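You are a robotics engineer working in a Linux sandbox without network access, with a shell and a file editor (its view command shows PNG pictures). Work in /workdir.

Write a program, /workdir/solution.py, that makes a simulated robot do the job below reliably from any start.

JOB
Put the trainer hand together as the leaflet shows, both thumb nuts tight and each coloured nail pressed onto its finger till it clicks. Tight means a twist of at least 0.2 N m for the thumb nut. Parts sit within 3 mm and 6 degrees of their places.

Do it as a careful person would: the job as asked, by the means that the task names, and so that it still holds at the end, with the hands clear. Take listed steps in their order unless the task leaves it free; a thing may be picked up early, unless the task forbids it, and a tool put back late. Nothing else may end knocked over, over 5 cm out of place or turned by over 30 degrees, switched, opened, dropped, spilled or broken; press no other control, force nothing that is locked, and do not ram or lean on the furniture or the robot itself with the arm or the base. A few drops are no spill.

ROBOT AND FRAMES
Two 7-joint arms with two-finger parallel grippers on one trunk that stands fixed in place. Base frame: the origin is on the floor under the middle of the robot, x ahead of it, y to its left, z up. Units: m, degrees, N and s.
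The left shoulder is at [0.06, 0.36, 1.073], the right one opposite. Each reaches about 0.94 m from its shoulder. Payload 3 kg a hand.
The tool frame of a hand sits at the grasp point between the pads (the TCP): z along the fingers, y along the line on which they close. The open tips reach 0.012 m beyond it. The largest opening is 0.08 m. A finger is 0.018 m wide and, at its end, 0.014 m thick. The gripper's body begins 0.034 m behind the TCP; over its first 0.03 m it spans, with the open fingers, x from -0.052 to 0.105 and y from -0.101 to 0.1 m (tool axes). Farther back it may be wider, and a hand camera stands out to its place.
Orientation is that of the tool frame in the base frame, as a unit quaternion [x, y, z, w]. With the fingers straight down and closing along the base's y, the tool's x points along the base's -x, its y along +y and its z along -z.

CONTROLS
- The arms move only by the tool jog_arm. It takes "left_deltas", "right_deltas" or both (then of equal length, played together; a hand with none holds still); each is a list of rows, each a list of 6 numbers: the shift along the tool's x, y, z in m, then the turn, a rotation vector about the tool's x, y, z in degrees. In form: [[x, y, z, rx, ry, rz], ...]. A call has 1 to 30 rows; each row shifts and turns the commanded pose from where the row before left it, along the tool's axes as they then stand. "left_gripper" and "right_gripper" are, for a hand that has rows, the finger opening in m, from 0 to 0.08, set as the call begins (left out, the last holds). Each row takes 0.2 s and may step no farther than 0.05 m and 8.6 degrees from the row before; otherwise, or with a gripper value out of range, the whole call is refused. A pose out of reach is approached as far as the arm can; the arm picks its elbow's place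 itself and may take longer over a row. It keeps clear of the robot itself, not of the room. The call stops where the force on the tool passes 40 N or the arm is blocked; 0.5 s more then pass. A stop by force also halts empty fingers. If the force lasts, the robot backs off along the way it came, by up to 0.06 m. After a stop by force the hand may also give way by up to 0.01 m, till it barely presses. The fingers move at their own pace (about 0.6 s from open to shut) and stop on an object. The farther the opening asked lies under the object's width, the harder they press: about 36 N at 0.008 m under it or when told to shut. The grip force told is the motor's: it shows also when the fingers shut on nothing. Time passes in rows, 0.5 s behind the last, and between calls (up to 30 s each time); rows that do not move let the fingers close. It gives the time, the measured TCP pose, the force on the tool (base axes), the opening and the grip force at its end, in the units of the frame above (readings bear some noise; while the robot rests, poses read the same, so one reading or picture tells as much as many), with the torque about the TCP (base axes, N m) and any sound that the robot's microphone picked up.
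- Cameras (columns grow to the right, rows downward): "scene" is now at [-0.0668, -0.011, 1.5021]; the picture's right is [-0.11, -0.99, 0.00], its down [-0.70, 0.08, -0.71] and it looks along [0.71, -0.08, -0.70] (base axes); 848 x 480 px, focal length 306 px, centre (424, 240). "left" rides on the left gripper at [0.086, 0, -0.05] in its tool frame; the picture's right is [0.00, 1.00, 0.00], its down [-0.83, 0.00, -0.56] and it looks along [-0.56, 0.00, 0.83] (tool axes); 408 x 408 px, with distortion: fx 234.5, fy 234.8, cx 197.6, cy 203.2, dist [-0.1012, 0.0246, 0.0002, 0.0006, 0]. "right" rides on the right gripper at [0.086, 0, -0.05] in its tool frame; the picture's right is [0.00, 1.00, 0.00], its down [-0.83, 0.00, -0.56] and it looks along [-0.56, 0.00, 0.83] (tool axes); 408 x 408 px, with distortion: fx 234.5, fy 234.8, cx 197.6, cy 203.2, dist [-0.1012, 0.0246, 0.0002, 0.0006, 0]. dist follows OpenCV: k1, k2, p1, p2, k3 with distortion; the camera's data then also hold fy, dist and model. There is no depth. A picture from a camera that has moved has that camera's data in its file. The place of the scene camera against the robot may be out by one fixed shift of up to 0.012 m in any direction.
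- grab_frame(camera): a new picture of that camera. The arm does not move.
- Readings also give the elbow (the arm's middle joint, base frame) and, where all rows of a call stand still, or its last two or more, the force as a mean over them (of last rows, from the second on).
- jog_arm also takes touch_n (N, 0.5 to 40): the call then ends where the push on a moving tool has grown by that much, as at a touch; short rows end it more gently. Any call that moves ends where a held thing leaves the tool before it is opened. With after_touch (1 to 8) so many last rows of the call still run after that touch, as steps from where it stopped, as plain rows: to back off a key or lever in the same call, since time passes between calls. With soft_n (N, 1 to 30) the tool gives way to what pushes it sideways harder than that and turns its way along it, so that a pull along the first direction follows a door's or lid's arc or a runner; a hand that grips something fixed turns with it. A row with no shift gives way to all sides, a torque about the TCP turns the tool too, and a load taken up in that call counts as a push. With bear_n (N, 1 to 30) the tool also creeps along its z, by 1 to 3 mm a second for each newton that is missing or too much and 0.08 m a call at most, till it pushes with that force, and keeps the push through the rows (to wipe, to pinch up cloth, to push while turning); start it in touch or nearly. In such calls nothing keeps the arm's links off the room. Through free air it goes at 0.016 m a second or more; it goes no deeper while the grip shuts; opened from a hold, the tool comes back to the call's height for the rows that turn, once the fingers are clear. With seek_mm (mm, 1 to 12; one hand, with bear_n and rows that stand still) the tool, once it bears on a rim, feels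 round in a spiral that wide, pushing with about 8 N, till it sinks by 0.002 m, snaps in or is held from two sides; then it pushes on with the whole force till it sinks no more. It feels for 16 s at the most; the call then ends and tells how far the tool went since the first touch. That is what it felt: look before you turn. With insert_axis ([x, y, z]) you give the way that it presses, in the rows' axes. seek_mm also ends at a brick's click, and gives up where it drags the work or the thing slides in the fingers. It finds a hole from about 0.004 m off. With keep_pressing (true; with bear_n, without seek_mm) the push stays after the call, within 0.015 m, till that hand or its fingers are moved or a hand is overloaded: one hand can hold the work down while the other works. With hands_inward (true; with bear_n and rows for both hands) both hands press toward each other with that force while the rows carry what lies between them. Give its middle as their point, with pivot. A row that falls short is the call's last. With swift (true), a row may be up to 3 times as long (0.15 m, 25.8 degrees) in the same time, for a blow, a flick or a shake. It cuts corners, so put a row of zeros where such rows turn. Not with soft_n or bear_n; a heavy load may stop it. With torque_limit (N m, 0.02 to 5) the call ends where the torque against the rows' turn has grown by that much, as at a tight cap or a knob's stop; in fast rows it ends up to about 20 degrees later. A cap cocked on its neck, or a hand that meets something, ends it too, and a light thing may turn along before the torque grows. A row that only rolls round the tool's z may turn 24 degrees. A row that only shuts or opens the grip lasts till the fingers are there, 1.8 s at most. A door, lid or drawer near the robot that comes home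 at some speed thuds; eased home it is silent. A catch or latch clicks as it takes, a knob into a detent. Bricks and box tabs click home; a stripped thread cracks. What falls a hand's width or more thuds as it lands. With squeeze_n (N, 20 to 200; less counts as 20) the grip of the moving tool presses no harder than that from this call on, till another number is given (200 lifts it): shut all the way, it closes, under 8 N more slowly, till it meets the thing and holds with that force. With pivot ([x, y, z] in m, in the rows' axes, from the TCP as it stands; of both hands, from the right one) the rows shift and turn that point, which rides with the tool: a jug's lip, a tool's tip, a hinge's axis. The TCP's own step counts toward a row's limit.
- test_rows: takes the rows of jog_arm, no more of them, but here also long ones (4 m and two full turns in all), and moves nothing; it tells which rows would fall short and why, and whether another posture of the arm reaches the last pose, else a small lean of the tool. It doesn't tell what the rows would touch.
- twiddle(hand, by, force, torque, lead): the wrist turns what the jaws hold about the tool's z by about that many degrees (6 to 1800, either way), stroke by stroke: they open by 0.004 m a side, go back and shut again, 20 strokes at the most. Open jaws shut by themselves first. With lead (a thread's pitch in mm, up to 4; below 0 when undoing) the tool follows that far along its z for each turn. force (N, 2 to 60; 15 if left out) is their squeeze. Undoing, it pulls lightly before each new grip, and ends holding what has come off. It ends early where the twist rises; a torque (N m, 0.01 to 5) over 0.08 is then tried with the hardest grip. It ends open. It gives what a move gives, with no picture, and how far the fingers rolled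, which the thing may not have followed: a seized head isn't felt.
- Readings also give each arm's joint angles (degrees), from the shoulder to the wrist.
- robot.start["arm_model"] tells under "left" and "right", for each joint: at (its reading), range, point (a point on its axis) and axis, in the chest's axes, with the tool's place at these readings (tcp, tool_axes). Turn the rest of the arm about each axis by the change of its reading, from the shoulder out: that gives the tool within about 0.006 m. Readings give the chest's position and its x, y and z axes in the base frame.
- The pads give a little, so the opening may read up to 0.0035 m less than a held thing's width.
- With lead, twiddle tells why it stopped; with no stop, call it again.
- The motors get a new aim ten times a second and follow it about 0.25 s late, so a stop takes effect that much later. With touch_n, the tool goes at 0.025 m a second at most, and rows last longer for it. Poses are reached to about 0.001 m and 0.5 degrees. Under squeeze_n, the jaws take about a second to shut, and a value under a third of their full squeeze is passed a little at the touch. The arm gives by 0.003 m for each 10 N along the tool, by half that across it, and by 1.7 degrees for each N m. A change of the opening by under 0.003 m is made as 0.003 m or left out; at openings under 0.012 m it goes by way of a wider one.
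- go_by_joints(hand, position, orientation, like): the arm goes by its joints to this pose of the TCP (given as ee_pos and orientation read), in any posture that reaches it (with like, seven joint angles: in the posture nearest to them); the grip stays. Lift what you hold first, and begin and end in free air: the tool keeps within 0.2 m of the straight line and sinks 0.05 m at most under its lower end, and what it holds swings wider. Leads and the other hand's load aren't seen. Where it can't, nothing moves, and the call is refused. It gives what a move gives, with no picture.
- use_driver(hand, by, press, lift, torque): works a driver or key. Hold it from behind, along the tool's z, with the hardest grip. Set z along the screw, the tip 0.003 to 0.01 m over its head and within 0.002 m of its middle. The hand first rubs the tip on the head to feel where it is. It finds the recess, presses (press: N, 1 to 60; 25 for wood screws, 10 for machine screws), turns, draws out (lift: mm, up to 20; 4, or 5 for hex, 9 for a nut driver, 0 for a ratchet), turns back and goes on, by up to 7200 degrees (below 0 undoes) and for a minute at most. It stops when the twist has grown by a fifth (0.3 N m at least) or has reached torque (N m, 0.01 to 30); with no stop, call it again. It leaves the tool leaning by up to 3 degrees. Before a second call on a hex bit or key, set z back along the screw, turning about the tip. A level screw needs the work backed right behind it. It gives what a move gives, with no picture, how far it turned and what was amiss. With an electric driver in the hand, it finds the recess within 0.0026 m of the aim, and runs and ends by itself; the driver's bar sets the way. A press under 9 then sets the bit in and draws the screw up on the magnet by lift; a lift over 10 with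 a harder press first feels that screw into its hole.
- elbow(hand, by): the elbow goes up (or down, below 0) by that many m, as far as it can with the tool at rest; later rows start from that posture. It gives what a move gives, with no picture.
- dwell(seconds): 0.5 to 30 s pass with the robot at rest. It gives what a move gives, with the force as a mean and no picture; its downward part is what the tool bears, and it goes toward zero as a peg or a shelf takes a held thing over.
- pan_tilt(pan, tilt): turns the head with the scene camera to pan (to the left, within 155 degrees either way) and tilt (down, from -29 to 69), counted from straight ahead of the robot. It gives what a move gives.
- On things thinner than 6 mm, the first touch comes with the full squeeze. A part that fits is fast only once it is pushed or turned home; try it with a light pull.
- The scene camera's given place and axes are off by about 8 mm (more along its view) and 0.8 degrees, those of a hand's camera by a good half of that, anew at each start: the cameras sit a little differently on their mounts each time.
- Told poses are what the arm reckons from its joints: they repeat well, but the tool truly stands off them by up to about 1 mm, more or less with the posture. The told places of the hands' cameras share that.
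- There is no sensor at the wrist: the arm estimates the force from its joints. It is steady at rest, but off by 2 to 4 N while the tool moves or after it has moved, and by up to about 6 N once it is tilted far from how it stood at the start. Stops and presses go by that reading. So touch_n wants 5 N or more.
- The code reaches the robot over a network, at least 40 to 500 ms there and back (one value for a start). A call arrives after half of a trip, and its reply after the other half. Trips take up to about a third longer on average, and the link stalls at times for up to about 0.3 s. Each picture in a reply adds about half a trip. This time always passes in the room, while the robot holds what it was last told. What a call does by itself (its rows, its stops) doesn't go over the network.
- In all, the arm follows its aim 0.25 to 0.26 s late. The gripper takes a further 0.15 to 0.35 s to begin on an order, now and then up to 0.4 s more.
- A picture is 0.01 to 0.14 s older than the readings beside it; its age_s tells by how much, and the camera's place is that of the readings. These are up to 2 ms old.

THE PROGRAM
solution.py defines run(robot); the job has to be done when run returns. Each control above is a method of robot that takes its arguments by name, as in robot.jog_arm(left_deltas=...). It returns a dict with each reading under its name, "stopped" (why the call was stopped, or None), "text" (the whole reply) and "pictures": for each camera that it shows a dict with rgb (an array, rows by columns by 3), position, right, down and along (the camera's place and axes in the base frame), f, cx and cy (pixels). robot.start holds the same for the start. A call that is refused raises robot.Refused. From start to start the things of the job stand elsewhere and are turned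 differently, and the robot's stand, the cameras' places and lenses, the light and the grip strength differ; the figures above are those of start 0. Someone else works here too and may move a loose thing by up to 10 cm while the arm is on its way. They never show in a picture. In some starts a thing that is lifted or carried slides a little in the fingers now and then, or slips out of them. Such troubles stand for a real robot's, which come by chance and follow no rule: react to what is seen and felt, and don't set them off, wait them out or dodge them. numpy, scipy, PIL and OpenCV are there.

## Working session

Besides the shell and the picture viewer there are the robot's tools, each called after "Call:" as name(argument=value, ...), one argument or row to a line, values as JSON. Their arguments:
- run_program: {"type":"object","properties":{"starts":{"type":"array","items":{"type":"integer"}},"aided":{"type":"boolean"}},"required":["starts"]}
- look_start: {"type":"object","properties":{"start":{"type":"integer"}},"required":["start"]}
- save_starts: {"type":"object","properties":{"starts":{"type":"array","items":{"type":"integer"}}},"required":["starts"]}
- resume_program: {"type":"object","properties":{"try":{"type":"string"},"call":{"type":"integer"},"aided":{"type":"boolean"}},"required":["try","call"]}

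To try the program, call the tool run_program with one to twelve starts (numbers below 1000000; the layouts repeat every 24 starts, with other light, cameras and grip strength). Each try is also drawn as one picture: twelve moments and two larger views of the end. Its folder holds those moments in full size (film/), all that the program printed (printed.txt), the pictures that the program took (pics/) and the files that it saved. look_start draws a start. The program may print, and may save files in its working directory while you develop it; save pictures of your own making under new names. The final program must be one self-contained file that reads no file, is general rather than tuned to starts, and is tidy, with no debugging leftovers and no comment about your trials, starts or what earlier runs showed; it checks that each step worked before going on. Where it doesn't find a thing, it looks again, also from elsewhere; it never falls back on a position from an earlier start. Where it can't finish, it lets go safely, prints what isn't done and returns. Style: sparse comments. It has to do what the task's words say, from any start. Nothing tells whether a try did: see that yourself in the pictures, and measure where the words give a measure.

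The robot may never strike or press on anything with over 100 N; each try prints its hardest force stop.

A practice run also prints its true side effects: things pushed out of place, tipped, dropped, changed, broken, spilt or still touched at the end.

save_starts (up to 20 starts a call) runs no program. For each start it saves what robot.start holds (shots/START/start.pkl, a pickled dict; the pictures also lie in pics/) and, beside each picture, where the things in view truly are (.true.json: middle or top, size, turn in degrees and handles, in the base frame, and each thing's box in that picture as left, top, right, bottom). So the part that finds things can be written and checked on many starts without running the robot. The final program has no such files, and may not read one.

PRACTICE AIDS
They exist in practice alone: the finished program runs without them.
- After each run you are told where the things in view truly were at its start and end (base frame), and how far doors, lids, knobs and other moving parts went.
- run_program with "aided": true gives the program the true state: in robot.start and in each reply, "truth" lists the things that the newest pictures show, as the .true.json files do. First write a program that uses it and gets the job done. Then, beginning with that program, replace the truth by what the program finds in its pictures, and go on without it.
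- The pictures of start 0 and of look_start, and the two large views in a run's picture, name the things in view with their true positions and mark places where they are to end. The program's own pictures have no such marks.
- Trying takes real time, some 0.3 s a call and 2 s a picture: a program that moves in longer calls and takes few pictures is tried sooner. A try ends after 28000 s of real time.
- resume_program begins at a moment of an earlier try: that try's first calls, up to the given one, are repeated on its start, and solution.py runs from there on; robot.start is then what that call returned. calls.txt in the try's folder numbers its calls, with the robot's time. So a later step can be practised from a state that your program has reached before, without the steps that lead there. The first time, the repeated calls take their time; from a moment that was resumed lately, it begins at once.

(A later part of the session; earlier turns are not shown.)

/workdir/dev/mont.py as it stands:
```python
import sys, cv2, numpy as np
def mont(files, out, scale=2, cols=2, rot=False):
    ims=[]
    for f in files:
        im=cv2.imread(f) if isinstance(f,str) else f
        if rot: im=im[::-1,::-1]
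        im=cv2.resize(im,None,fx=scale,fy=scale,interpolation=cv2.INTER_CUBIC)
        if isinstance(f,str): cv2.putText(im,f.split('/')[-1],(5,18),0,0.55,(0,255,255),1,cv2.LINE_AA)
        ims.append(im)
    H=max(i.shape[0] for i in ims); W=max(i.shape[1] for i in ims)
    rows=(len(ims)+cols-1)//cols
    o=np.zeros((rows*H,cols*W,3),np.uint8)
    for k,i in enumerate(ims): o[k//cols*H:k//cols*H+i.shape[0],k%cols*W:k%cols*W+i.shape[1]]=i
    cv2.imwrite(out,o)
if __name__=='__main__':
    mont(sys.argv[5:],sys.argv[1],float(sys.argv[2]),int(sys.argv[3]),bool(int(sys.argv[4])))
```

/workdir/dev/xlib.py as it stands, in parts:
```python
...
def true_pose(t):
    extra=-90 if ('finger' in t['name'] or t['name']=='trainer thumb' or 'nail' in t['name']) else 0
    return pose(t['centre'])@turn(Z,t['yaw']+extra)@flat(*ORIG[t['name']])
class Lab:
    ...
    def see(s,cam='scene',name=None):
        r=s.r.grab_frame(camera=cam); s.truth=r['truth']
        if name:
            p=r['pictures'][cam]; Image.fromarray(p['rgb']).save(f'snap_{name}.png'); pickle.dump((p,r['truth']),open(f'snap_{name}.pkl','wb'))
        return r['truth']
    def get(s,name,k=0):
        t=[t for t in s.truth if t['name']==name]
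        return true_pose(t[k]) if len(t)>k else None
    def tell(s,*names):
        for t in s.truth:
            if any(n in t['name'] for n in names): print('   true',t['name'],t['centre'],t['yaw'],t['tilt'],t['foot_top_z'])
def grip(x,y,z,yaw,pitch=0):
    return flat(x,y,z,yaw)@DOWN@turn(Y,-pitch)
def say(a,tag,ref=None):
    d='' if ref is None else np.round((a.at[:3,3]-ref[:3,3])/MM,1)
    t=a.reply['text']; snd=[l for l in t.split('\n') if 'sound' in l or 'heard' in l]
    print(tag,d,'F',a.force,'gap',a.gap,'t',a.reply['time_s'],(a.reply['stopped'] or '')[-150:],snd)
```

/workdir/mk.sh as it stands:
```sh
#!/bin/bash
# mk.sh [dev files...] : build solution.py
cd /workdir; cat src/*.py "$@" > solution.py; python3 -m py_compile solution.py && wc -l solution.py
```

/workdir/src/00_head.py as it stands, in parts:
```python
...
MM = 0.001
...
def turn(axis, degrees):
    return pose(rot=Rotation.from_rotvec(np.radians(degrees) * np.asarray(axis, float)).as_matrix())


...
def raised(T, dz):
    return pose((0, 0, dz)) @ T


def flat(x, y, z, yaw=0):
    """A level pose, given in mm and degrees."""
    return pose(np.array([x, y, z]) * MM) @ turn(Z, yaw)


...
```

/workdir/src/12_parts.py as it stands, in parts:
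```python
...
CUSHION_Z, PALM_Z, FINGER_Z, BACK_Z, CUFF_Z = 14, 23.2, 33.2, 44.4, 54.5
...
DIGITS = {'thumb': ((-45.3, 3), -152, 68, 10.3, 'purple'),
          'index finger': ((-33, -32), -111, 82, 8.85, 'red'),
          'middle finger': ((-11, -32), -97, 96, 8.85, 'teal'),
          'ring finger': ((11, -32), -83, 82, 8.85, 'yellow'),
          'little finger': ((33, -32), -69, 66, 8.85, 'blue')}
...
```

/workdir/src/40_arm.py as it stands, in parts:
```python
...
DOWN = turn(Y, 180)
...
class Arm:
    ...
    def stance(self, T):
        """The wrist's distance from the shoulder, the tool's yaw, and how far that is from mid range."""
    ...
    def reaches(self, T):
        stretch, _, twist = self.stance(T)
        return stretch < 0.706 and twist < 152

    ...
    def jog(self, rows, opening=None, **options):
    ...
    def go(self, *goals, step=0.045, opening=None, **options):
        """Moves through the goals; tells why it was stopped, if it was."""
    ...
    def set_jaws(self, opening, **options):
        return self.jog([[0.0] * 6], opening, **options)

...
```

```bash
cd /workdir; cat runs/009*/printed.txt | cut -c1-330
```

```text
   true trainer hand base [0.739, 0.034, 0.777] -91.0 0 [0.74, 0.814]
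   true hand cushion [0.83, 0.218, 0.76] -90.0 0 [0.755, 0.765]
(np.float64(0.6689144831246382), np.float64(0.0), np.float64(56.029871430728065)) (np.float64(0.6849705435208547), np.float64(-1.0000000000000284), np.float64(70.23246733740086))
shut [0.1 0.1 0. ] F [-0.8 -0.7 -0.8] gap 0.0532 t 13.6  []
   true trainer hand base [0.739, 0.034, 0.777] -91.0 0 [0.74, 0.814]
   true hand cushion [0.788, 0.021, 0.83] -91.0 0 [0.825, 0.835]
over 0 0 [-0.2 -0.3 77.9] F [-0.1 -1.3 -1.5] gap 0.0532 t 18.9  []
     down [ 0.4 -0.4 61.8] F [-0.3 -1.3 -1.8] gap 0.0532 t 21.2  []
over 1 0 [-0.6 -1.2 78.8] F [-0.7 -1.3 -1.4] gap 0.0532 t 23.8  []
     down [ 0.3 -0.4 63.3] F [1.6 1.2 1.2] gap 0.0532 t 26.1  []
over 2 0 [-0.9 -2.  78.6] F [-1.2 -0.5 -1.3] gap 0.0532 t 28.8  []
     down [-0.2 -2.6 73.9] F [-1.1 -1.4  0.3] gap 0.0532 t 30.7  row 6 (left hand): the force on the tool changed by as much as was asked; the commanded pose now lies on the row's line, as far along as the tool got []
over 3 0 [-0.5 -2.4 78.1] F [-2.1 -0.7 -1.6] gap 0.0532 t 32.8  []
     down [-0.1 -3.  73.8] F [-1.6 -1.3  0. ] gap 0.0532 t 34.6  row 5 (left hand): the force on the tool changed by as much as was asked; the commanded pose now lies on the row's line, as far along as the tool got []
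over -1 0 [-0.8  1.3 78. ] F [-0.2 -0.8 -0.4] gap 0.0532 t 36.7  []
     down [ 0.   0.7 63.7] F [ 2.6 -3.7  0.5] gap 0.0532 t 39.0  []
over -2 0 [-0.8  2.9 77.9] F [-0.7 -0.9 -1.2] gap 0.0532 t 41.6  []
     down [-0.5  2.1 73.8] F [-1.3 -1.6  0.3] gap 0.0532 t 43.4  row 5 (left hand): the force on the tool changed by as much as was asked; the commanded pose now lies on the row's line, as far along as the tool got []
over -3 0 [-0.9  3.5 78.6] F [-1.6 -0.8 -0.1] gap 0.0532 t 45.5  []
     down [-0.4  2.7 73.8] F [-1.3 -1.4 -0.1] gap 0.0532 t 47.5  row 6 (left hand): the force on the tool changed by as much as was asked; the commanded pose now lies on the row's line, as far along as the tool got []
over 0 1 [ 0.7  0.6 78.1] F [-0.3 -0.4 -0.5] gap 0.0532 t 49.5  []
     down [ 0.9  0.7 62.1] F [-1.   0.3 -0.3] gap 0.0532 t 52.0  []
over 0 2 [ 2.   0.6 77.8] F [-1.3 -1.3 -1.4] gap 0.0532 t 54.5  []
     down [ 2.   0.4 73.9] F [-0.5 -1.7 -1.6] gap 0.0532 t 56.5  row 6 (left hand): the force on the tool changed by as much as was asked; the commanded pose now lies on the row's line, as far along as the tool got []
over 0 3 [ 2.9  0.2 77.6] F [ 0.3 -1.2 -0.5] gap 0.0532 t 58.6  []
     down [ 3.5 -0.2 73.8] F [-0.8 -1.2 -0.2] gap 0.0532 t 60.3  row 5 (left hand): the force on the tool changed by as much as was asked; the commanded pose now lies on the row's line, as far along as the tool got []
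over 0 -1 [-1.4  0.3 78. ] F [-0.5 -1.9 -1.6] gap 0.0532 t 62.5  []
     down [-0.4  0.7 62.6] F [ 3.9 -2.6 -0.6] gap 0.0532 t 65.1  []
over 0 -2 [-2.2  0.7 77.9] F [-0.4 -0.4 -1.9] gap 0.0532 t 67.6  []
     down [-2.4  0.2 73.3] F [-1.6 -0.3 -0.1] gap 0.0532 t 69.5  row 5 (left hand): the force on the tool changed by as much as was asked; the commanded pose now lies on the row's line, as far along as the tool got []
over 0 -3 [-3.5  0.3 77.8] F [-0.9 -1.1 -0.9] gap 0.0532 t 71.6  []
     down [-2.9 -0.5 73.5] F [-0.2 -0.9 -0.2] gap 0.0532 t 73.5  row 6 (left hand): the force on the tool changed by as much as was asked; the commanded pose now lies on the row's line, as far along as the tool got []
over 0 0 [-0.9  0.9 77.3] F [-1.5 -0.9 -0.7] gap 0.0532 t 75.6  []
     down [-0.8  0.4 62. ] F [-0.7 -1.4 -1.1] gap 0.0532 t 78.0  []
   true trainer hand base [0.738, 0.035, 0.777] -91.0 0 [0.74, 0.814]
   true hand cushion [0.788, 0.022, 0.826] -91.0 1 [0.82, 0.831]
seek [ 1.1  0.6 15.2] F [ 0.6 -0.9  0.8] gap 0.0532 t 91.4 stopped in row 3 (left hand): it sank and bears again, or is held from two sides; the commanded pose is now the measured one []
time_s: 91.4
left_ee_pos: [0.7989, 0.0211, 0.7682]
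left_orientation: [0.008, 0.996, -0.001, 0.09]
left_force: [0.6, -0.9, 0.8]
left_mean force: [-0.61, -0.82, 3.5]
left_ft_torque: [0.19, -0.07, 0.02]
left_finger_gap: 0.0532
left_grasp_force: 28.4
left_joint angles: [27.4, 70.9, -3.9, 52.2, -1.0, 47.6, 26.1]
left_elbow: [0.3521, 0.215, 1.0979]
right_ee_pos: [0.4797, -0.4788, 1.0001]
right_orientation: [-0.001, 1.0, 0.0, 0.0]
right_force: [0.8, -0.3, -0.6]
right_mean force: [0.73, -0.28, -0.34]
right_ft_torque: [-0.02, 0.03, 0.02]
right_finger_gap: 0.0801
right_grasp_force: 0.1
right_joint angles: [-2.6, -14.0, -13.2, 145.0, -4.1, 48.6, -12.7]
right_elbow: [0.0611, -0.3789, 1.3991]
left joints allow a turn about the tool's z of: [250.0, -100.0]
the left tool went since the first touch: [0.0001, 0.0036, -0.0581]
chest position: [0.0002, 0.0001, 1.0729]
chest axes: [[1.0, 0.0, 0.0], [0.0, 1.0, 0.0], [0.0, 0.0, 1.0]]
head pan, tilt: [-0.6, 42.2]
stopped in row 3 (left hand): it sank and bears again, or is held from two sides; the commanded pose is now the measured one
   true trainer hand base [0.738, 0.035, 0.777] -91.0 0 [0.74, 0.814]
   true hand cushion [0.789, 0.022, 0.761] -91.0 2 [0.754, 0.768]
```

```bash
cd /workdir
cat >> dev/xlib.py <<'EOF'
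def pick(a,P,G,op,lift=.07):
    T=P@G; assert a.reaches(T), a.stance(T)
    a.go(raised(a.aim,max(0,.87-a.aim[2,3])),raised(T,.09),opening=op); a.go(raised(T,.01),T,step=.025); a.set_jaws(0); say(a,'shut',T)
    s=a.go(raised(T,lift),step=.025)
    if s: say(a,'lift')
def seek(a,n=8,mm=5):
    a.jog([[0.]*6]*2,bear_n=n,seek_mm=mm,insert_axis=[float(v) for v in a.aim[:3,:3].T@-Z]); print('   seek',a.reply.get(f'the {a.side} tool went since the first touch'),a.reply['stopped'])
def setdown(a,goal,G,top,op,dz=0):
    H=lambda z: raised(goal,z*MM)@G
    assert a.reaches(H(0)), a.stance(H(0))
    s=a.go(raised(a.aim,max(0,H(top+12)[2,3]-a.aim[2,3])),H(top+12),H(top+3),step=.03)
    if s: say(a,'carry')
    s=a.go(H(dz),step=.005,touch_n=7); say(a,'down',H(0))
    if s and a.at[2,3]-H(0)[2,3]>.003+dz*MM: seek(a); say(a,'after seek',H(0)); a.go(raised(a.aim,.001))
    a.set_jaws(op); a.go(raised(a.aim,.06))
EOF
cat > dev/e7.py <<'EOF'
def run(robot):
    g=Lab(robot); a=g.L; b=g.R
    PR=flat(480,-480,1000)@DOWN; PL=flat(480,480,1000)@DOWN
    b.go(PR); a.go(PL); g.see(); t0=g.truth
    B=g.get('trainer hand base')
    G=grip(0,28,15.5,90,10); pick(a,g.get('hand cushion'),G,.07); setdown(a,B@flat(0,0,CUSHION_Z),G,60,.066,2)
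    G=grip(0,56,15.5,90,15); pick(a,g.get('trainer palm'),G,.07); setdown(a,B@flat(0,0,PALM_Z),G,51,.062)
    a.go(PL); g.see(); g.tell('cushion','palm','base'); Pm=B@flat(0,0,FINGER_Z); g.truth=t0
    med=sorted([true_pose(t) for t in t0 if 'medium' in t['name']],key=lambda T:T[0,3])
    for name,P in (('middle finger',g.get('trainer long finger')),('little finger',g.get('trainer short finger')),('thumb',g.get('trainer thumb')),('ring finger',med[0])):
        pin,ang,L,half,_=DIGITS[name]
        goal=Pm@flat(*pin,0,ang)@turn(Y,-8)
        for yaw,pitch in ((180,8),(0,0),(180,16)):
            G=grip(L/2-2,0,17.5,yaw,pitch)
            if b.reaches(P@G) and b.reaches(goal@G): break
        pick(b,P,G,.032,.05); setdown(b,goal,G,9.5,half*2*MM+.003,3.5); g.see('right',name.split()[0]); g.tell('finger','trainer thumb'); g.truth=t0
    b.go(PR)
    G=grip(0,56,15.5,90,15); pick(a,g.get('trainer hand back'),G,.07); setdown(a,B@flat(0,0,BACK_Z),G,30,.062); g.see('left','back'); g.tell('back','palm','finger'); g.truth=t0
    a.go(PL); g.see(); g.tell('')
EOF
./mk.sh dev/xlib.py dev/e7.py
```

```text
620 solution.py
```

Call:
run_program(
  starts=[13],
  aided=true,
)

```text
start 13: the program crashed; ended at 32 s after 15 calls; force stops 0; side effects: hand palm is still touched; picture: runs/010_start13/film.png
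truly, at the start (base frame, m): trainer hand base middle [0.739, 0.034, 0.777], turned -91.0 degrees; hand cushion middle [0.83, 0.218, 0.76], turned -90.0 degrees; trainer palm middle [0.828, 0.307, 0.766], turned -90.0 degrees; trainer hand back middle [0.828, 0.408, 0.76], turned -90.0 degrees; wrist cuff middle [0.657, 0.308, 0.755], turned 163.0 degrees; trainer thumb middle [0.81, -0.31, 0.762], turned -90.0 degrees; trainer medium finger middle [0.851, -0.126, 0.755], turned 34.0 degrees; trainer long finger middle [0.811, -0.21, 0.763], turned -90.0 degrees; trainer medium finger middle [0.652, -0.315, 0.748], turned 177.0 degrees; trainer short finger middle [0.809, -0.26, 0.762], turned -90.0 degrees; thumb nut middle [0.653, 0.389, 0.747], turned 162.0 degrees; thumb nut middle [0.737, 0.371, 0.755], turned -26.0 degrees; purple trainer nail middle [0.701, -0.26, 0.763], turned -90.0 degrees; red trainer nail middle [0.701, -0.36, 0.763], turned -90.0 degrees; teal trainer nail middle [0.701, -0.16, 0.763], turned -90.0 degrees; yellow trainer nail middle [0.701, -0.21, 0.763], turned -90.0 degrees
truly, at the end (base frame, m): trainer hand base middle [0.738, 0.034, 0.777], turned -91.0 degrees; hand cushion middle [0.789, 0.022, 0.759], turned -91.0 degrees; trainer palm middle [0.828, 0.308, 0.835], turned -91.0 degrees; trainer hand back middle [0.828, 0.408, 0.76], turned -90.0 degrees; wrist cuff middle [0.657, 0.308, 0.755], turned 163.0 degrees; trainer thumb middle [0.81, -0.31, 0.762], turned -90.0 degrees; trainer medium finger middle [0.851, -0.126, 0.755], turned 34.0 degrees; trainer long finger middle [0.811, -0.21, 0.763], turned -90.0 degrees; trainer medium finger middle [0.652, -0.315, 0.748], turned 177.0 degrees; trainer short finger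 middle [0.809, -0.26, 0.762], turned -90.0 degrees; thumb nut middle [0.653, 0.389, 0.747], turned 162.0 degrees; thumb nut middle [0.737, 0.371, 0.755], turned -26.0 degrees; purple trainer nail middle [0.701, -0.26, 0.763], turned -90.0 degrees; red trainer nail middle [0.701, -0.36, 0.763], turned -90.0 degrees; teal trainer nail middle [0.701, -0.16, 0.763], turned -90.0 degrees; yellow trainer nail middle [0.701, -0.21, 0.763], turned -90.0 degrees
shut [ 0.2  0.2 -0.7] F [-0.4 -0.6  0.1] gap 0.0532 t 14.9  []
down [0.4 0.2 2.9] F [ 5.4 -2.   0.2] gap 0.0532 t 22.4  []
shut [-0.5 -0.1  0.5] F [-2.2 -1.5  1.7] gap 0.0518 t 30.9  []
Traceback (most recent call last):
  File "solution.py", line 608, in run
    G=grip(0,56,15.5,90,15); pick(a,g.get('trainer palm'),G,.07); setdown(a,B@flat(0,0,PALM_Z),G,51,.062)
                                                                  ~~~~~~~^^^^^^^^^^^^^^^^^^^^^^^^^^^^^^^^
  File "solution.py", line 596, in setdown
    assert a.reaches(H(0)), a.stance(H(0))
           ~~~~~~~~~^^^^^^
AssertionError: (np.float64(0.7123842154841599), np.float64(-1.0), np.float64(69.47354705242043))
```

```bash
cd /workdir; cat runs/010*/printed.txt | cut -c1-130 | head -64; python3 dev/mont.py pics/a.png 1.5 3 1 runs/010*/snap_{middle,little,thumb,ring,back}.png runs/009*/snap_hover.png
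```

```text
shut [ 0.2  0.2 -0.7] F [-0.4 -0.6  0.1] gap 0.0532 t 14.9  []
down [0.4 0.2 2.9] F [ 5.4 -2.   0.2] gap 0.0532 t 22.4  []
shut [-0.5 -0.1  0.5] F [-2.2 -1.5  1.7] gap 0.0518 t 30.9  []
Traceback (most recent call last):
  File "solution.py", line 608, in run
    G=grip(0,56,15.5,90,15); pick(a,g.get('trainer palm'),G,.07); setdown(a,B@flat(0,0,PALM_Z),G,51,.062)
                                                                  ~~~~~~~^^^^^^^^^^^^^^^^^^^^^^^^^^^^^^^^
  File "solution.py", line 596, in setdown
    assert a.reaches(H(0)), a.stance(H(0))
           ~~~~~~~~~^^^^^^
AssertionError: (np.float64(0.7123842154841599), np.float64(-1.0), np.float64(69.47354705242043))[ WARN:0@0.012] global loadsave.cpp:275 findDecoder imread_('runs/010*/snap_middle.png'): can't open/read file: check file path/integrity
Traceback (most recent call last):
  File "/workdir/dev/mont.py", line 16, in <module>
    mont(sys.argv[5:],sys.argv[1],float(sys.argv[2]),int(sys.argv[3]),bool(int(sys.argv[4])))
    ~~~~^^^^^^^^^^^^^^^^^^^^^^^^^^^^^^^^^^^^^^^^^^^^^^^^^^^^^^^^^^^^^^^^^^^^^^^^^^^^^^^^^^^^^
  File "/workdir/dev/mont.py", line 6, in mont
    if rot: im=im[::-1,::-1]
               ~~^^^^^^^^^^^
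TypeError: 'NoneType' object is not subscriptable
```

View /workdir/pics/a.png

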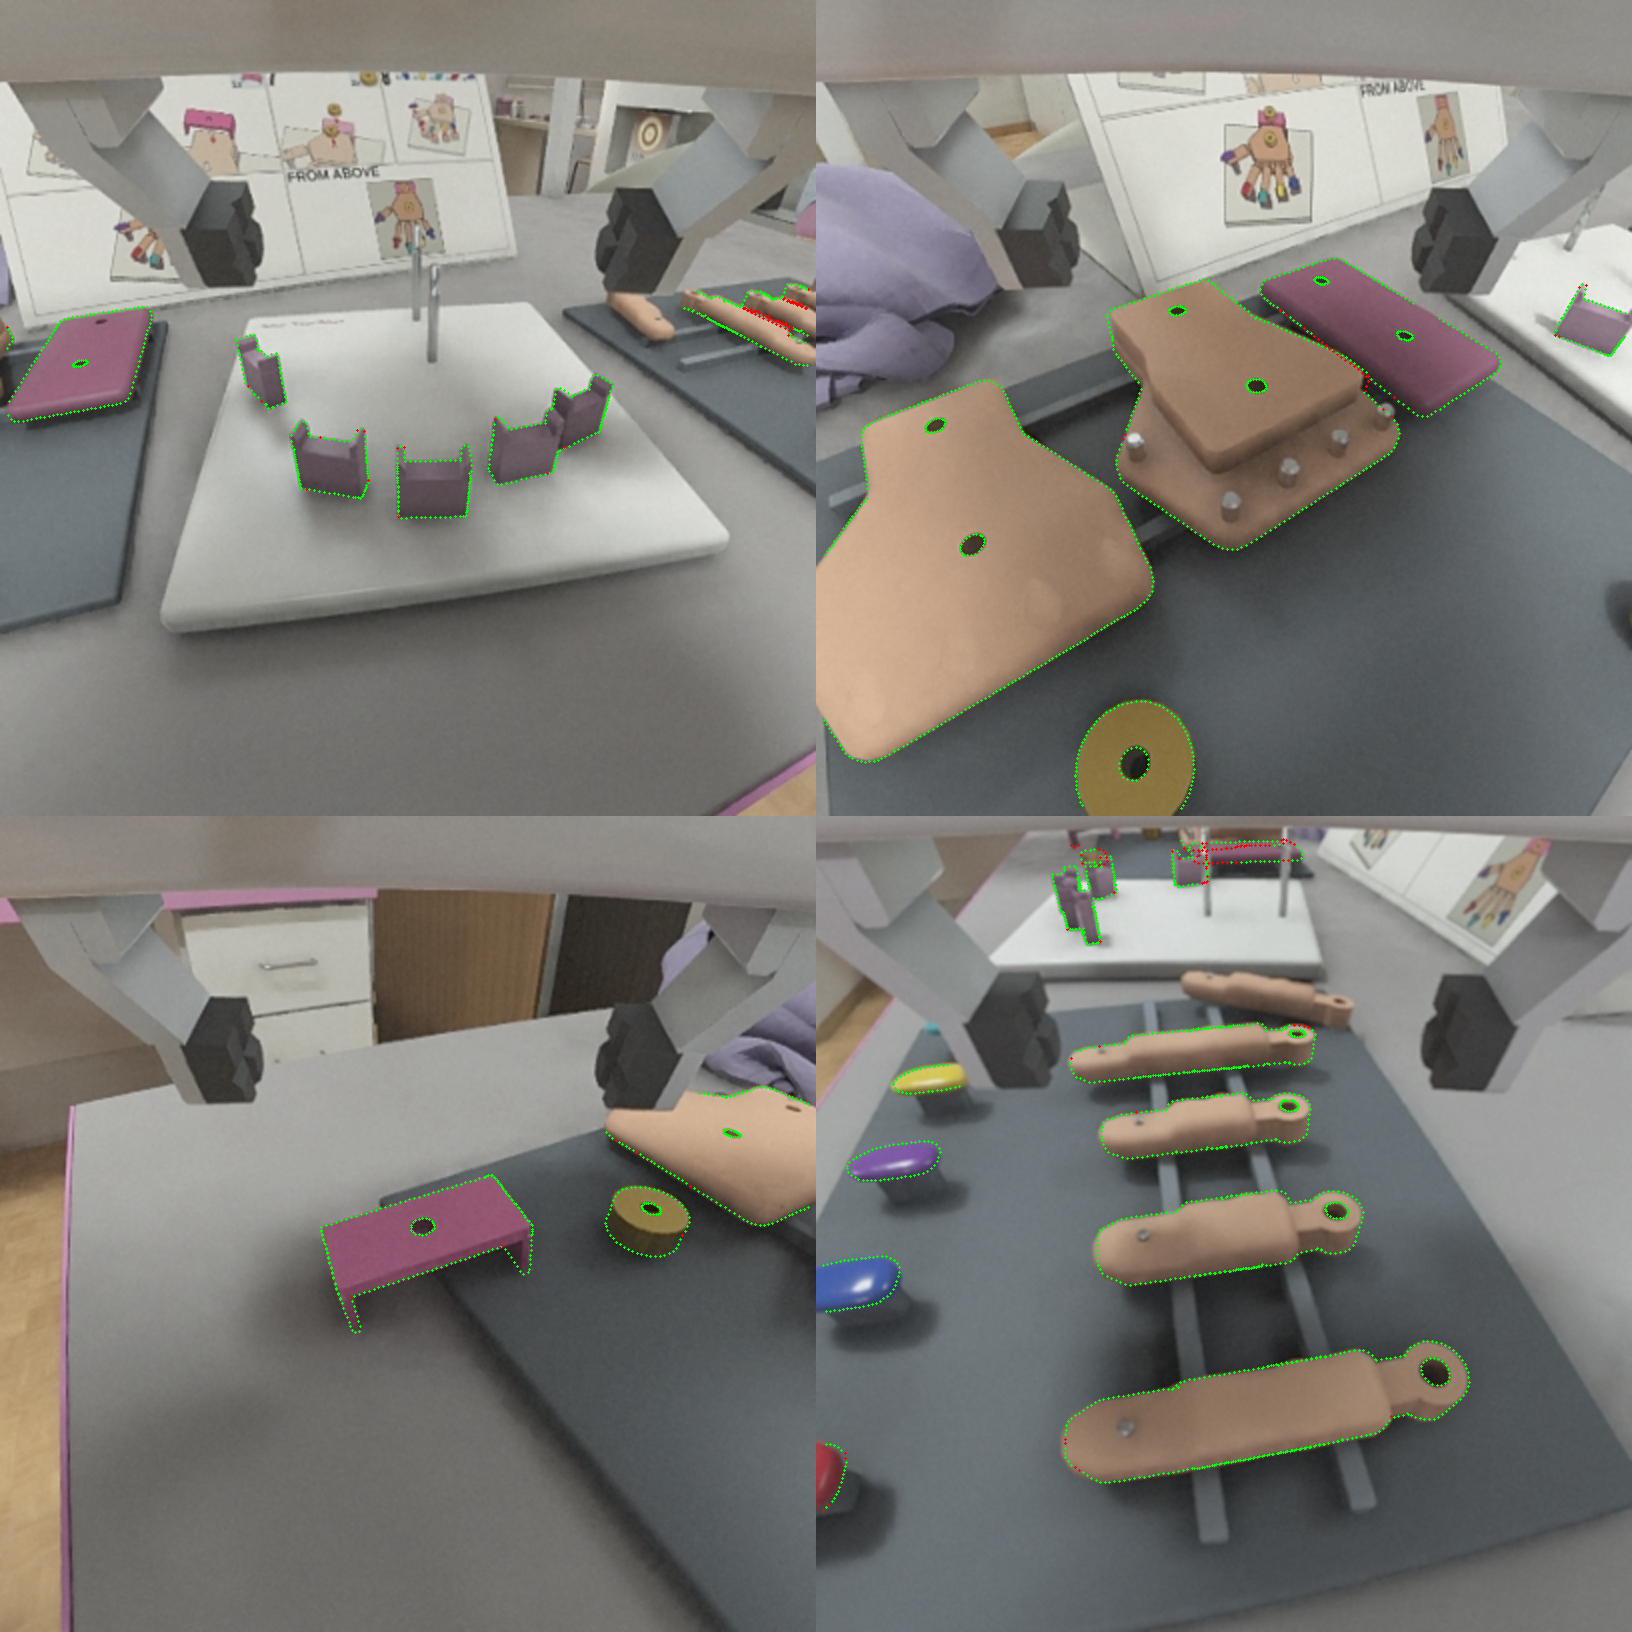

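```bash
cd /workdir; sed -i 's/grip(0,56,15.5,90,15)/grip(0,56,16.5,90,20)/g' dev/e7.py; sed -i 's/assert a.reaches(\(.*\)), a.stance.*/print("" if a.reaches(\1) else "FAR",end="")/' dev/xlib.py; grep FAR dev/xlib.py; ./mk.sh dev/xlib.py dev/e7.py
```

```text
    T=P@G; print("" if a.reaches(T) else "FAR",end="")
    print("" if a.reaches(H(0)) else "FAR",end="")
620 solution.py
```

Call:
run_program(
  starts=[13,37],
  aided=true,
)

```text
start 13: the program ran to its end; ended at 137 s after 71 calls; force stops 1, the hardest at 40 N; side effects: none; picture: runs/011_start13/film.png
truly, at the start (base frame, m): trainer hand base middle [0.739, 0.034, 0.777], turned -91.0 degrees; hand cushion middle [0.83, 0.218, 0.76], turned -90.0 degrees; trainer palm middle [0.828, 0.307, 0.766], turned -90.0 degrees; trainer hand back middle [0.828, 0.408, 0.76], turned -90.0 degrees; wrist cuff middle [0.657, 0.308, 0.755], turned 163.0 degrees; trainer thumb middle [0.81, -0.31, 0.762], turned -90.0 degrees; trainer medium finger middle [0.851, -0.126, 0.755], turned 34.0 degrees; trainer long finger middle [0.811, -0.21, 0.763], turned -90.0 degrees; trainer medium finger middle [0.652, -0.315, 0.748], turned 177.0 degrees; trainer short finger middle [0.809, -0.26, 0.762], turned -90.0 degrees; thumb nut middle [0.653, 0.389, 0.747], turned 162.0 degrees; thumb nut middle [0.737, 0.371, 0.755], turned -26.0 degrees; purple trainer nail middle [0.701, -0.26, 0.763], turned -90.0 degrees; red trainer nail middle [0.701, -0.36, 0.763], turned -90.0 degrees; teal trainer nail middle [0.701, -0.16, 0.763], turned -90.0 degrees; yellow trainer nail middle [0.701, -0.21, 0.763], turned -90.0 degrees
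truly, at the end (base frame, m): trainer hand base middle [0.739, 0.062, 0.777], turned -85.0 degrees; hand cushion middle [0.791, 0.054, 0.759], turned -85.0 degrees; trainer palm middle [0.788, 0.06, 0.775], turned -86.0 degrees; trainer hand back middle [0.813, 0.168, 0.768], turned -90.0 degrees; wrist cuff middle [0.657, 0.308, 0.755], turned 163.0 degrees; trainer thumb middle [0.76, 0.025, 0.793], turned -147.0 degrees; trainer medium finger middle [0.851, -0.126, 0.755], turned 34.0 degrees; trainer long finger middle [0.695, 0.063, 0.781], turned -91.0 degrees; trainer medium finger middle [0.652, -0.315, 0.748], turned 177.0 degrees; trainer short finger middle [0.717, 0.004, 0.781], turned -61.0 degrees; thumb nut middle [0.653, 0.389, 0.747], turned 162.0 degrees; thumb nut middle [0.737, 0.371, 0.755], turned -26.0 degrees; purple trainer nail middle [0.701, -0.26, 0.763], turned -90.0 degrees; red trainer nail middle [0.701, -0.36, 0.763], turned -90.0 degrees; teal trainer nail middle [0.701, -0.16, 0.763], turned -90.0 degrees; yellow trainer nail middle [0.701, -0.21, 0.763], turned -90.0 degrees
truly, parts that move: pink mailer front wall turns from 90 (shut) to 0 (open) degrees: 0 at the start, 0 to 0 on the way, 0 at the end; pink mailer right front ear turns from 90 (shut) to 0 (open) degrees: -0 at the start, -0 to -0 on the way, -0 at the end
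0.76, 0.025, 0.793] -147.0 0 [0.785, 0.8]
   true trainer medium finger [0.851, -0.126, 0.755] 34.0 0 [0.748, 0.763]
   true trainer long finger [0.695, 0.063, 0.781] -91.0 0 [0.774, 0.789]
   true trainer medium finger [0.652, -0.315, 0.748] 177.0 0 [0.74, 0.755]
   true trainer short finger [0.717, 0.004, 0.781] -61.0 0 [0.774, 0.789]
shut [109.2 335.4 104.9] F [-0.2  0.  -2. ] gap 0.0 t 109.5  []
down [57.1 13.8 60.7] F [ 1.5  0.8 -1. ] gap 0.0 t 112.7  []
   true trainer thumb [0.76, 0.025, 0.793] -147.0 0 [0.785, 0.8]
   true trainer medium finger [0.851, -0.126, 0.755] 34.0 0 [0.748, 0.763]
   true trainer long finger [0.695, 0.063, 0.781] -91.0 0 [0.774, 0.789]
   true trainer medium finger [0.652, -0.315, 0.748] 177.0 0 [0.74, 0.755]
   true trainer short finger [0.717, 0.004, 0.781] -61.0 0 [0.774, 0.789]
shut [-0.2 -0.6  0.5] F [-0.1 -1.2 -0.6] gap 0.0518 t 123.2  []
down [ 13.8 132.5  34.8] F [  1.4   8.6 -13.6] gap 0.0518 t 129.7  []
   true trainer palm [0.788, 0.06, 0.775] -86.0 0 [0.764, 0.785]
   true trainer hand back [0.813, 0.168, 0.768] -90.0 19 [0.738, 0.797]
   true trainer medium finger [0.851, -0.126, 0.755] 34.0 0 [0.748, 0.763]
   true trainer long finger [0.695, 0.063, 0.781] -91.0 0 [0.774, 0.789]
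   true trainer medium finger [0.652, -0.315, 0.748] 177.0 0 [0.74, 0.755]
   true trainer short finger [0.717, 0.004, 0.781] -61.0 0 [0.774, 0.789]
   true trainer hand base [0.739, 0.062, 0.777] -85.0 0 [0.74, 0.814]
   true hand cushion [0.791, 0.054, 0.759] -85.0 0 [0.754, 0.764]
   true trainer palm [0.788, 0.06, 0.775] -86.0 0 [0.764, 0.785]
   true trainer hand back [0.813, 0.168, 0.768] -90.0 19 [0.738, 0.797]
   true wrist cuff [0.657, 0.308, 0.755] 163.0 8 [0.74, 0.769]
   true trainer thumb [0.76, 0.025, 0.793] -147.0 0 [0.785, 0.8]
   true trainer medium finger [0.851, -0.126, 0.755] 34.0 0 [0.748, 0.763]
   true trainer long finger [0.695, 0.063, 0.781] -91.0 0 [0.774, 0.789]
   true trainer medium finger [0.652, -0.315, 0.748] 177.0 0 [0.74, 0.755]
   true trainer short finger [0.717, 0.004, 0.781] -61.0 0 [0.774, 0.789]
   true thumb nut [0.653, 0.389, 0.747] 162.0 0 [0.74, 0.754]
   true thumb nut [0.737, 0.371, 0.755] -26.0 0 [0.748, 0.762]
   true purple trainer nail [0.701, -0.26, 0.763] -90.0 0 [0.76, 0.766]
   true red trainer nail [0.701, -0.36, 0.763] -90.0 0 [0.76, 0.766]
   true teal trainer nail [0.701, -0.16, 0.763] -90.0 0 [0.76, 0.766]
   true yellow trainer nail [0.701, -0.21, 0.763] -90.0 0 [0.76, 0.766]

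start 37: the program ran to its end; ended at 166 s after 73 calls; force stops 0; side effects: none; picture: runs/011_start37/film.png
truly, at the start (base frame, m): trainer hand base middle [0.739, 0.034, 0.777], turned -91.0 degrees; hand cushion middle [0.83, 0.218, 0.76], turned -90.0 degrees; trainer palm middle [0.828, 0.307, 0.766], turned -90.0 degrees; trainer hand back middle [0.828, 0.408, 0.76], turned -90.0 degrees; wrist cuff middle [0.657, 0.308, 0.755], turned 163.0 degrees; trainer thumb middle [0.81, -0.31, 0.762], turned -90.0 degrees; trainer medium finger middle [0.851, -0.126, 0.755], turned 34.0 degrees; trainer long finger middle [0.811, -0.21, 0.763], turned -90.0 degrees; trainer medium finger middle [0.652, -0.315, 0.748], turned 177.0 degrees; trainer short finger middle [0.809, -0.26, 0.762], turned -90.0 degrees; thumb nut middle [0.653, 0.389, 0.747], turned 162.0 degrees; thumb nut middle [0.737, 0.371, 0.755], turned -26.0 degrees; purple trainer nail middle [0.701, -0.26, 0.763], turned -90.0 degrees; red trainer nail middle [0.701, -0.36, 0.763], turned -90.0 degrees; teal trainer nail middle [0.701, -0.16, 0.763], turned -90.0 degrees; yellow trainer nail middle [0.701, -0.21, 0.763], turned -90.0 degrees
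truly, at the end (base frame, m): trainer hand base middle [0.738, 0.065, 0.777], turned -84.0 degrees; hand cushion middle [0.79, 0.058, 0.759], turned -84.0 degrees; trainer palm middle [0.789, 0.064, 0.775], turned -84.0 degrees; trainer hand back middle [0.799, -0.028, 0.761], turned -92.0 degrees; wrist cuff middle [0.657, 0.308, 0.755], turned 163.0 degrees; trainer thumb middle [0.77, 0.036, 0.793], turned -118.0 degrees; trainer medium finger middle [0.85, -0.131, 0.755], turned 32.0 degrees; trainer long finger middle [0.695, 0.065, 0.781], turned -91.0 degrees; trainer medium finger middle [0.637, -0.256, 0.748], turned -179.0 degrees; trainer short finger middle [0.719, 0.007, 0.781], turned -61.0 degrees; thumb nut middle [0.653, 0.389, 0.747], turned 162.0 degrees; thumb nut middle [0.737, 0.371, 0.755], turned -26.0 degrees; purple trainer nail middle [0.696, -0.261, 0.763], turned -92.0 degrees; red trainer nail middle [0.691, -0.361, 0.763], turned -93.0 degrees; teal trainer nail middle [0.7, -0.161, 0.763], turned -92.0 degrees; yellow trainer nail middle [0.698, -0.211, 0.763], turned -92.0 degrees
3] -144.0 0 [0.785, 0.8]
   true trainer medium finger [0.85, -0.131, 0.755] 32.0 0 [0.748, 0.763]
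   true trainer long finger [0.695, 0.063, 0.781] -92.0 0 [0.774, 0.789]
   true trainer medium finger [0.637, -0.256, 0.748] -179.0 0 [0.74, 0.755]
   true trainer short finger [0.718, 0.005, 0.781] -63.0 0 [0.774, 0.789]
shut [ 1.  -0.9  2.7] F [-1.7  0.1 -0.5] gap 0.0515 t 140.7  []
down [ 0.9 -1.  27.3] F [ 0.2 -1.4 -0.6] gap 0.0515 t 147.6  row 4 (left hand): the force on the tool changed by as much as was asked; the commanded pose now lies on the row's line, as far along as the tool got []
   seek [-0.0018, -0.0051, -0.0198] stopped in row 2 (left hand): it sank and bears again, or is held from two sides; the commanded pose is now the measured one
after seek [-1.  -5.9  7.3] F [-0.8  1.6  0.5] gap 0.0515 t 156.6 stopped in row 2 (left hand): it sank and bears again, or is held from two sides; the commanded pose is now the measured one []
   true trainer palm [0.789, 0.064, 0.775] -84.0 0 [0.764, 0.785]
   true trainer hand back [0.799, -0.028, 0.761] -92.0 22 [0.735, 0.788]
   true trainer medium finger [0.85, -0.131, 0.755] 32.0 0 [0.748, 0.763]
   true trainer long finger [0.695, 0.065, 0.781] -91.0 0 [0.774, 0.789]
   true trainer medium finger [0.637, -0.256, 0.748] -179.0 0 [0.74, 0.755]
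   true trainer short finger [0.719, 0.007, 0.781] -61.0 0 [0.774, 0.789]
   true trainer hand base [0.738, 0.065, 0.777] -84.0 0 [0.74, 0.814]
   true hand cushion [0.79, 0.058, 0.759] -84.0 0 [0.754, 0.764]
   true trainer palm [0.789, 0.064, 0.775] -84.0 0 [0.764, 0.785]
   true trainer hand back [0.799, -0.028, 0.761] -92.0 22 [0.735, 0.788]
   true wrist cuff [0.657, 0.308, 0.755] 163.0 8 [0.74, 0.769]
   true trainer thumb [0.77, 0.036, 0.793] -118.0 0 [0.785, 0.8]
   true trainer medium finger [0.85, -0.131, 0.755] 32.0 0 [0.748, 0.763]
   true trainer long finger [0.695, 0.065, 0.781] -91.0 0 [0.774, 0.789]
   true trainer medium finger [0.637, -0.256, 0.748] -179.0 0 [0.74, 0.755]
   true trainer short finger [0.719, 0.007, 0.781] -61.0 0 [0.774, 0.789]
   true thumb nut [0.653, 0.389, 0.747] 162.0 0 [0.74, 0.754]
   true thumb nut [0.737, 0.371, 0.755] -26.0 0 [0.748, 0.762]
   true purple trainer nail [0.696, -0.261, 0.763] -92.0 0 [0.76, 0.766]
   true red trainer nail [0.691, -0.361, 0.763] -93.0 0 [0.76, 0.766]
   true teal trainer nail [0.7, -0.161, 0.763] -92.0 0 [0.76, 0.766]
   true yellow trainer nail [0.698, -0.211, 0.763] -92.0 0 [0.76, 0.766]
```

```bash
cd /workdir; ls runs; cat runs/011*/printed.txt | cut -c1-110 | grep -v nail| head -70; python3 dev/mont.py pics/a.png 1.2 3 1 runs/011*/snap_{middle,little,thumb,ring,back}.png runs/009*/snap_hover.png
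```

```text
002_start1
004_start0
005_start0
006_start0
007_start0
008_start0
009_start13
010_start13
011_start13
011_start37
shut [-0.4 -0.3 -0.4] F [-0.4  0.  -0.2] gap 0.0532 t 12.6  []
down [ 0.3 -0.5  2.9] F [ 1.6 -1.1  1.7] gap 0.0532 t 20.0  []
shut [-0.2 -0.6  0.3] F [-1.8 -1.7 -1.3] gap 0.0518 t 28.5  []
down [ 0.7 -0.7  0.9] F [-0.3 -0.8  0.2] gap 0.0518 t 36.1  []
   true trainer hand base [0.739, 0.034, 0.777] -91.0 0 [0.74, 0.814]
   true hand cushion [0.789, 0.021, 0.759] -91.0 0 [0.754, 0.764]
   true trainer palm [0.788, 0.026, 0.775] -91.0 0 [0.764, 0.786]
shut [-0.2  0.3  0. ] F [ 1.   0.6 -1. ] gap 0.0168 t 50.4  []
down [ 0.  -0.1  3.7] F [ 1.1 -0.5 -0.6] gap 0.0168 t 56.6  []
   true trainer thumb [0.81, -0.31, 0.762] -90.0 0 [0.755, 0.77]
   true trainer medium finger [0.851, -0.126, 0.755] 34.0 0 [0.748, 0.763]
   true trainer long finger [0.695, 0.039, 0.781] -99.0 0 [0.774, 0.789]
   true trainer medium finger [0.652, -0.315, 0.748] 177.0 0 [0.74, 0.755]
   true trainer short finger [0.809, -0.26, 0.762] -90.0 0 [0.755, 0.77]
shut [-0.6  0.1  0.1] F [ 1.  -1.   0.2] gap 0.0168 t 67.6  []
down [-0.2 -0.1  3.6] F [0.4 1.4 0.2] gap 0.0168 t 72.9  []
   true trainer thumb [0.81, -0.31, 0.762] -90.0 0 [0.755, 0.77]
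   true trainer medium finger [0.851, -0.126, 0.755] 34.0 0 [0.748, 0.763]
   true trainer long finger [0.695, 0.039, 0.781] -99.0 0 [0.774, 0.789]
   true trainer medium finger [0.652, -0.315, 0.748] 177.0 0 [0.74, 0.755]
   true trainer short finger [0.711, -0.021, 0.781] -71.0 0 [0.774, 0.789]
shut [-0.7 -0.1  0.6] F [ 2.9 -0.4 -1.2] gap 0.0199 t 81.3  []
FARdown [  6.1 -55.9  22.8] F [ 2.1  0.3 -0.9] gap 0.0199 t 87.3 row 2 (right hand): the force on the tool cha
   seek [-0.0055, -0.0104, -0.0066] None
after seek [  0.9 -67.1   9.2] F [ 5.6 -1.3  9.6] gap 0.0199 t 100.9  []
   true trainer thumb [0.76, 0.025, 0.793] -147.0 0 [0.785, 0.8]
   true trainer medium finger [0.851, -0.126, 0.755] 34.0 0 [0.748, 0.763]
   true trainer long finger [0.695, 0.063, 0.781] -91.0 0 [0.774, 0.789]
   true trainer medium finger [0.652, -0.315, 0.748] 177.0 0 [0.74, 0.755]
   true trainer short finger [0.717, 0.004, 0.781] -61.0 0 [0.774, 0.789]
shut [109.2 335.4 104.9] F [-0.2  0.  -2. ] gap 0.0 t 109.5  []
down [57.1 13.8 60.7] F [ 1.5  0.8 -1. ] gap 0.0 t 112.7  []
   true trainer thumb [0.76, 0.025, 0.793] -147.0 0 [0.785, 0.8]
   true trainer medium finger [0.851, -0.126, 0.755] 34.0 0 [0.748, 0.763]
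   true trainer long finger [0.695, 0.063, 0.781] -91.0 0 [0.774, 0.789]
   true trainer medium finger [0.652, -0.315, 0.748] 177.0 0 [0.74, 0.755]
   true trainer short finger [0.717, 0.004, 0.781] -61.0 0 [0.774, 0.789]
shut [-0.2 -0.6  0.5] F [-0.1 -1.2 -0.6] gap 0.0518 t 123.2  []
down [ 13.8 132.5  34.8] F [  1.4   8.6 -13.6] gap 0.0518 t 129.7  []
   true trainer palm [0.788, 0.06, 0.775] -86.0 0 [0.764, 0.785]
   true trainer hand back [0.813, 0.168, 0.768] -90.0 19 [0.738, 0.797]
   true trainer medium finger [0.851, -0.126, 0.755] 34.0 0 [0.748, 0.763]
   true trainer long finger [0.695, 0.063, 0.781] -91.0 0 [0.774, 0.789]
   true trainer medium finger [0.652, -0.315, 0.748] 177.0 0 [0.74, 0.755]
   true trainer short finger [0.717, 0.004, 0.781] -61.0 0 [0.774, 0.789]
   true trainer hand base [0.739, 0.062, 0.777] -85.0 0 [0.74, 0.814]
   true hand cushion [0.791, 0.054, 0.759] -85.0 0 [0.754, 0.764]
   true trainer palm [0.788, 0.06, 0.775] -86.0 0 [0.764, 0.785]
   true trainer hand back [0.813, 0.168, 0.768] -90.0 19 [0.738, 0.797]
   true wrist cuff [0.657, 0.308, 0.755] 163.0 8 [0.74, 0.769]
   true trainer thumb [0.76, 0.025, 0.793] -147.0 0 [0.785, 0.8]
   true trainer medium finger [0.851, -0.126, 0.755] 34.0 0 [0.748, 0.763]
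   true trainer long finger [0.695, 0.063, 0.781] -91.0 0 [0.774, 0.789]
   true trainer medium finger [0.652, -0.315, 0.748] 177.0 0 [0.74, 0.755]
   true trainer short finger [0.717, 0.004, 0.781] -61.0 0 [0.774, 0.789]
   true thumb nut [0.653, 0.389, 0.747] 162.0 0 [0.74, 0.754]
   true thumb nut [0.737, 0.371, 0.755] -26.0 0 [0.748, 0.762]
shut [-0.6 -0.1 -0.3] F [-2.1  0.5  0.6] gap 0.0529 t 12.9  []
down [0.2 0.  3. ] F [ 0.2  1.6 -0.2] gap 0.0529 t 20.6  []
shut [0.2 0.4 0.3] F [-2.   1.5  1.7] gap 0.0517 t 29.7  []
down [0.7 0.1 0.9] F [-1.6  1.5  1.3] gap 0.0518 t 37.4  []
   true trainer hand base [0.739, 0.034, 0.777] -91.0 0 [0.74, 0.814]
   true hand cushion [0.789, 0.021, 0.759] -91.0 0 [0.754, 0.764]
   true trainer palm [0.787, 0.026, 0.775] -91.0 0 [0.764, 0.786]
shut [-0.2  0.1 -0.6] F [-1.4 -0.1  0.9] gap 0.0167 t 53.0  []
down [-0.8  0.1  3.7] F [-0.9 -0.7  1.9] gap 0.0167 t 58.8  []
   true trainer thumb [0.81, -0.31, 0.762] -90.0 0 [0.755, 0.77]
   true trainer medium finger [0.851, -0.126, 0.755] 34.0 0 [0.748, 0.763]
   true trainer long finger [0.694, 0.04, 0.781] -99.0 0 [0.774, 0.789]
   true trainer medium finger [0.652, -0.315, 0.748] 177.0 0 [0.74, 0.755]
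```

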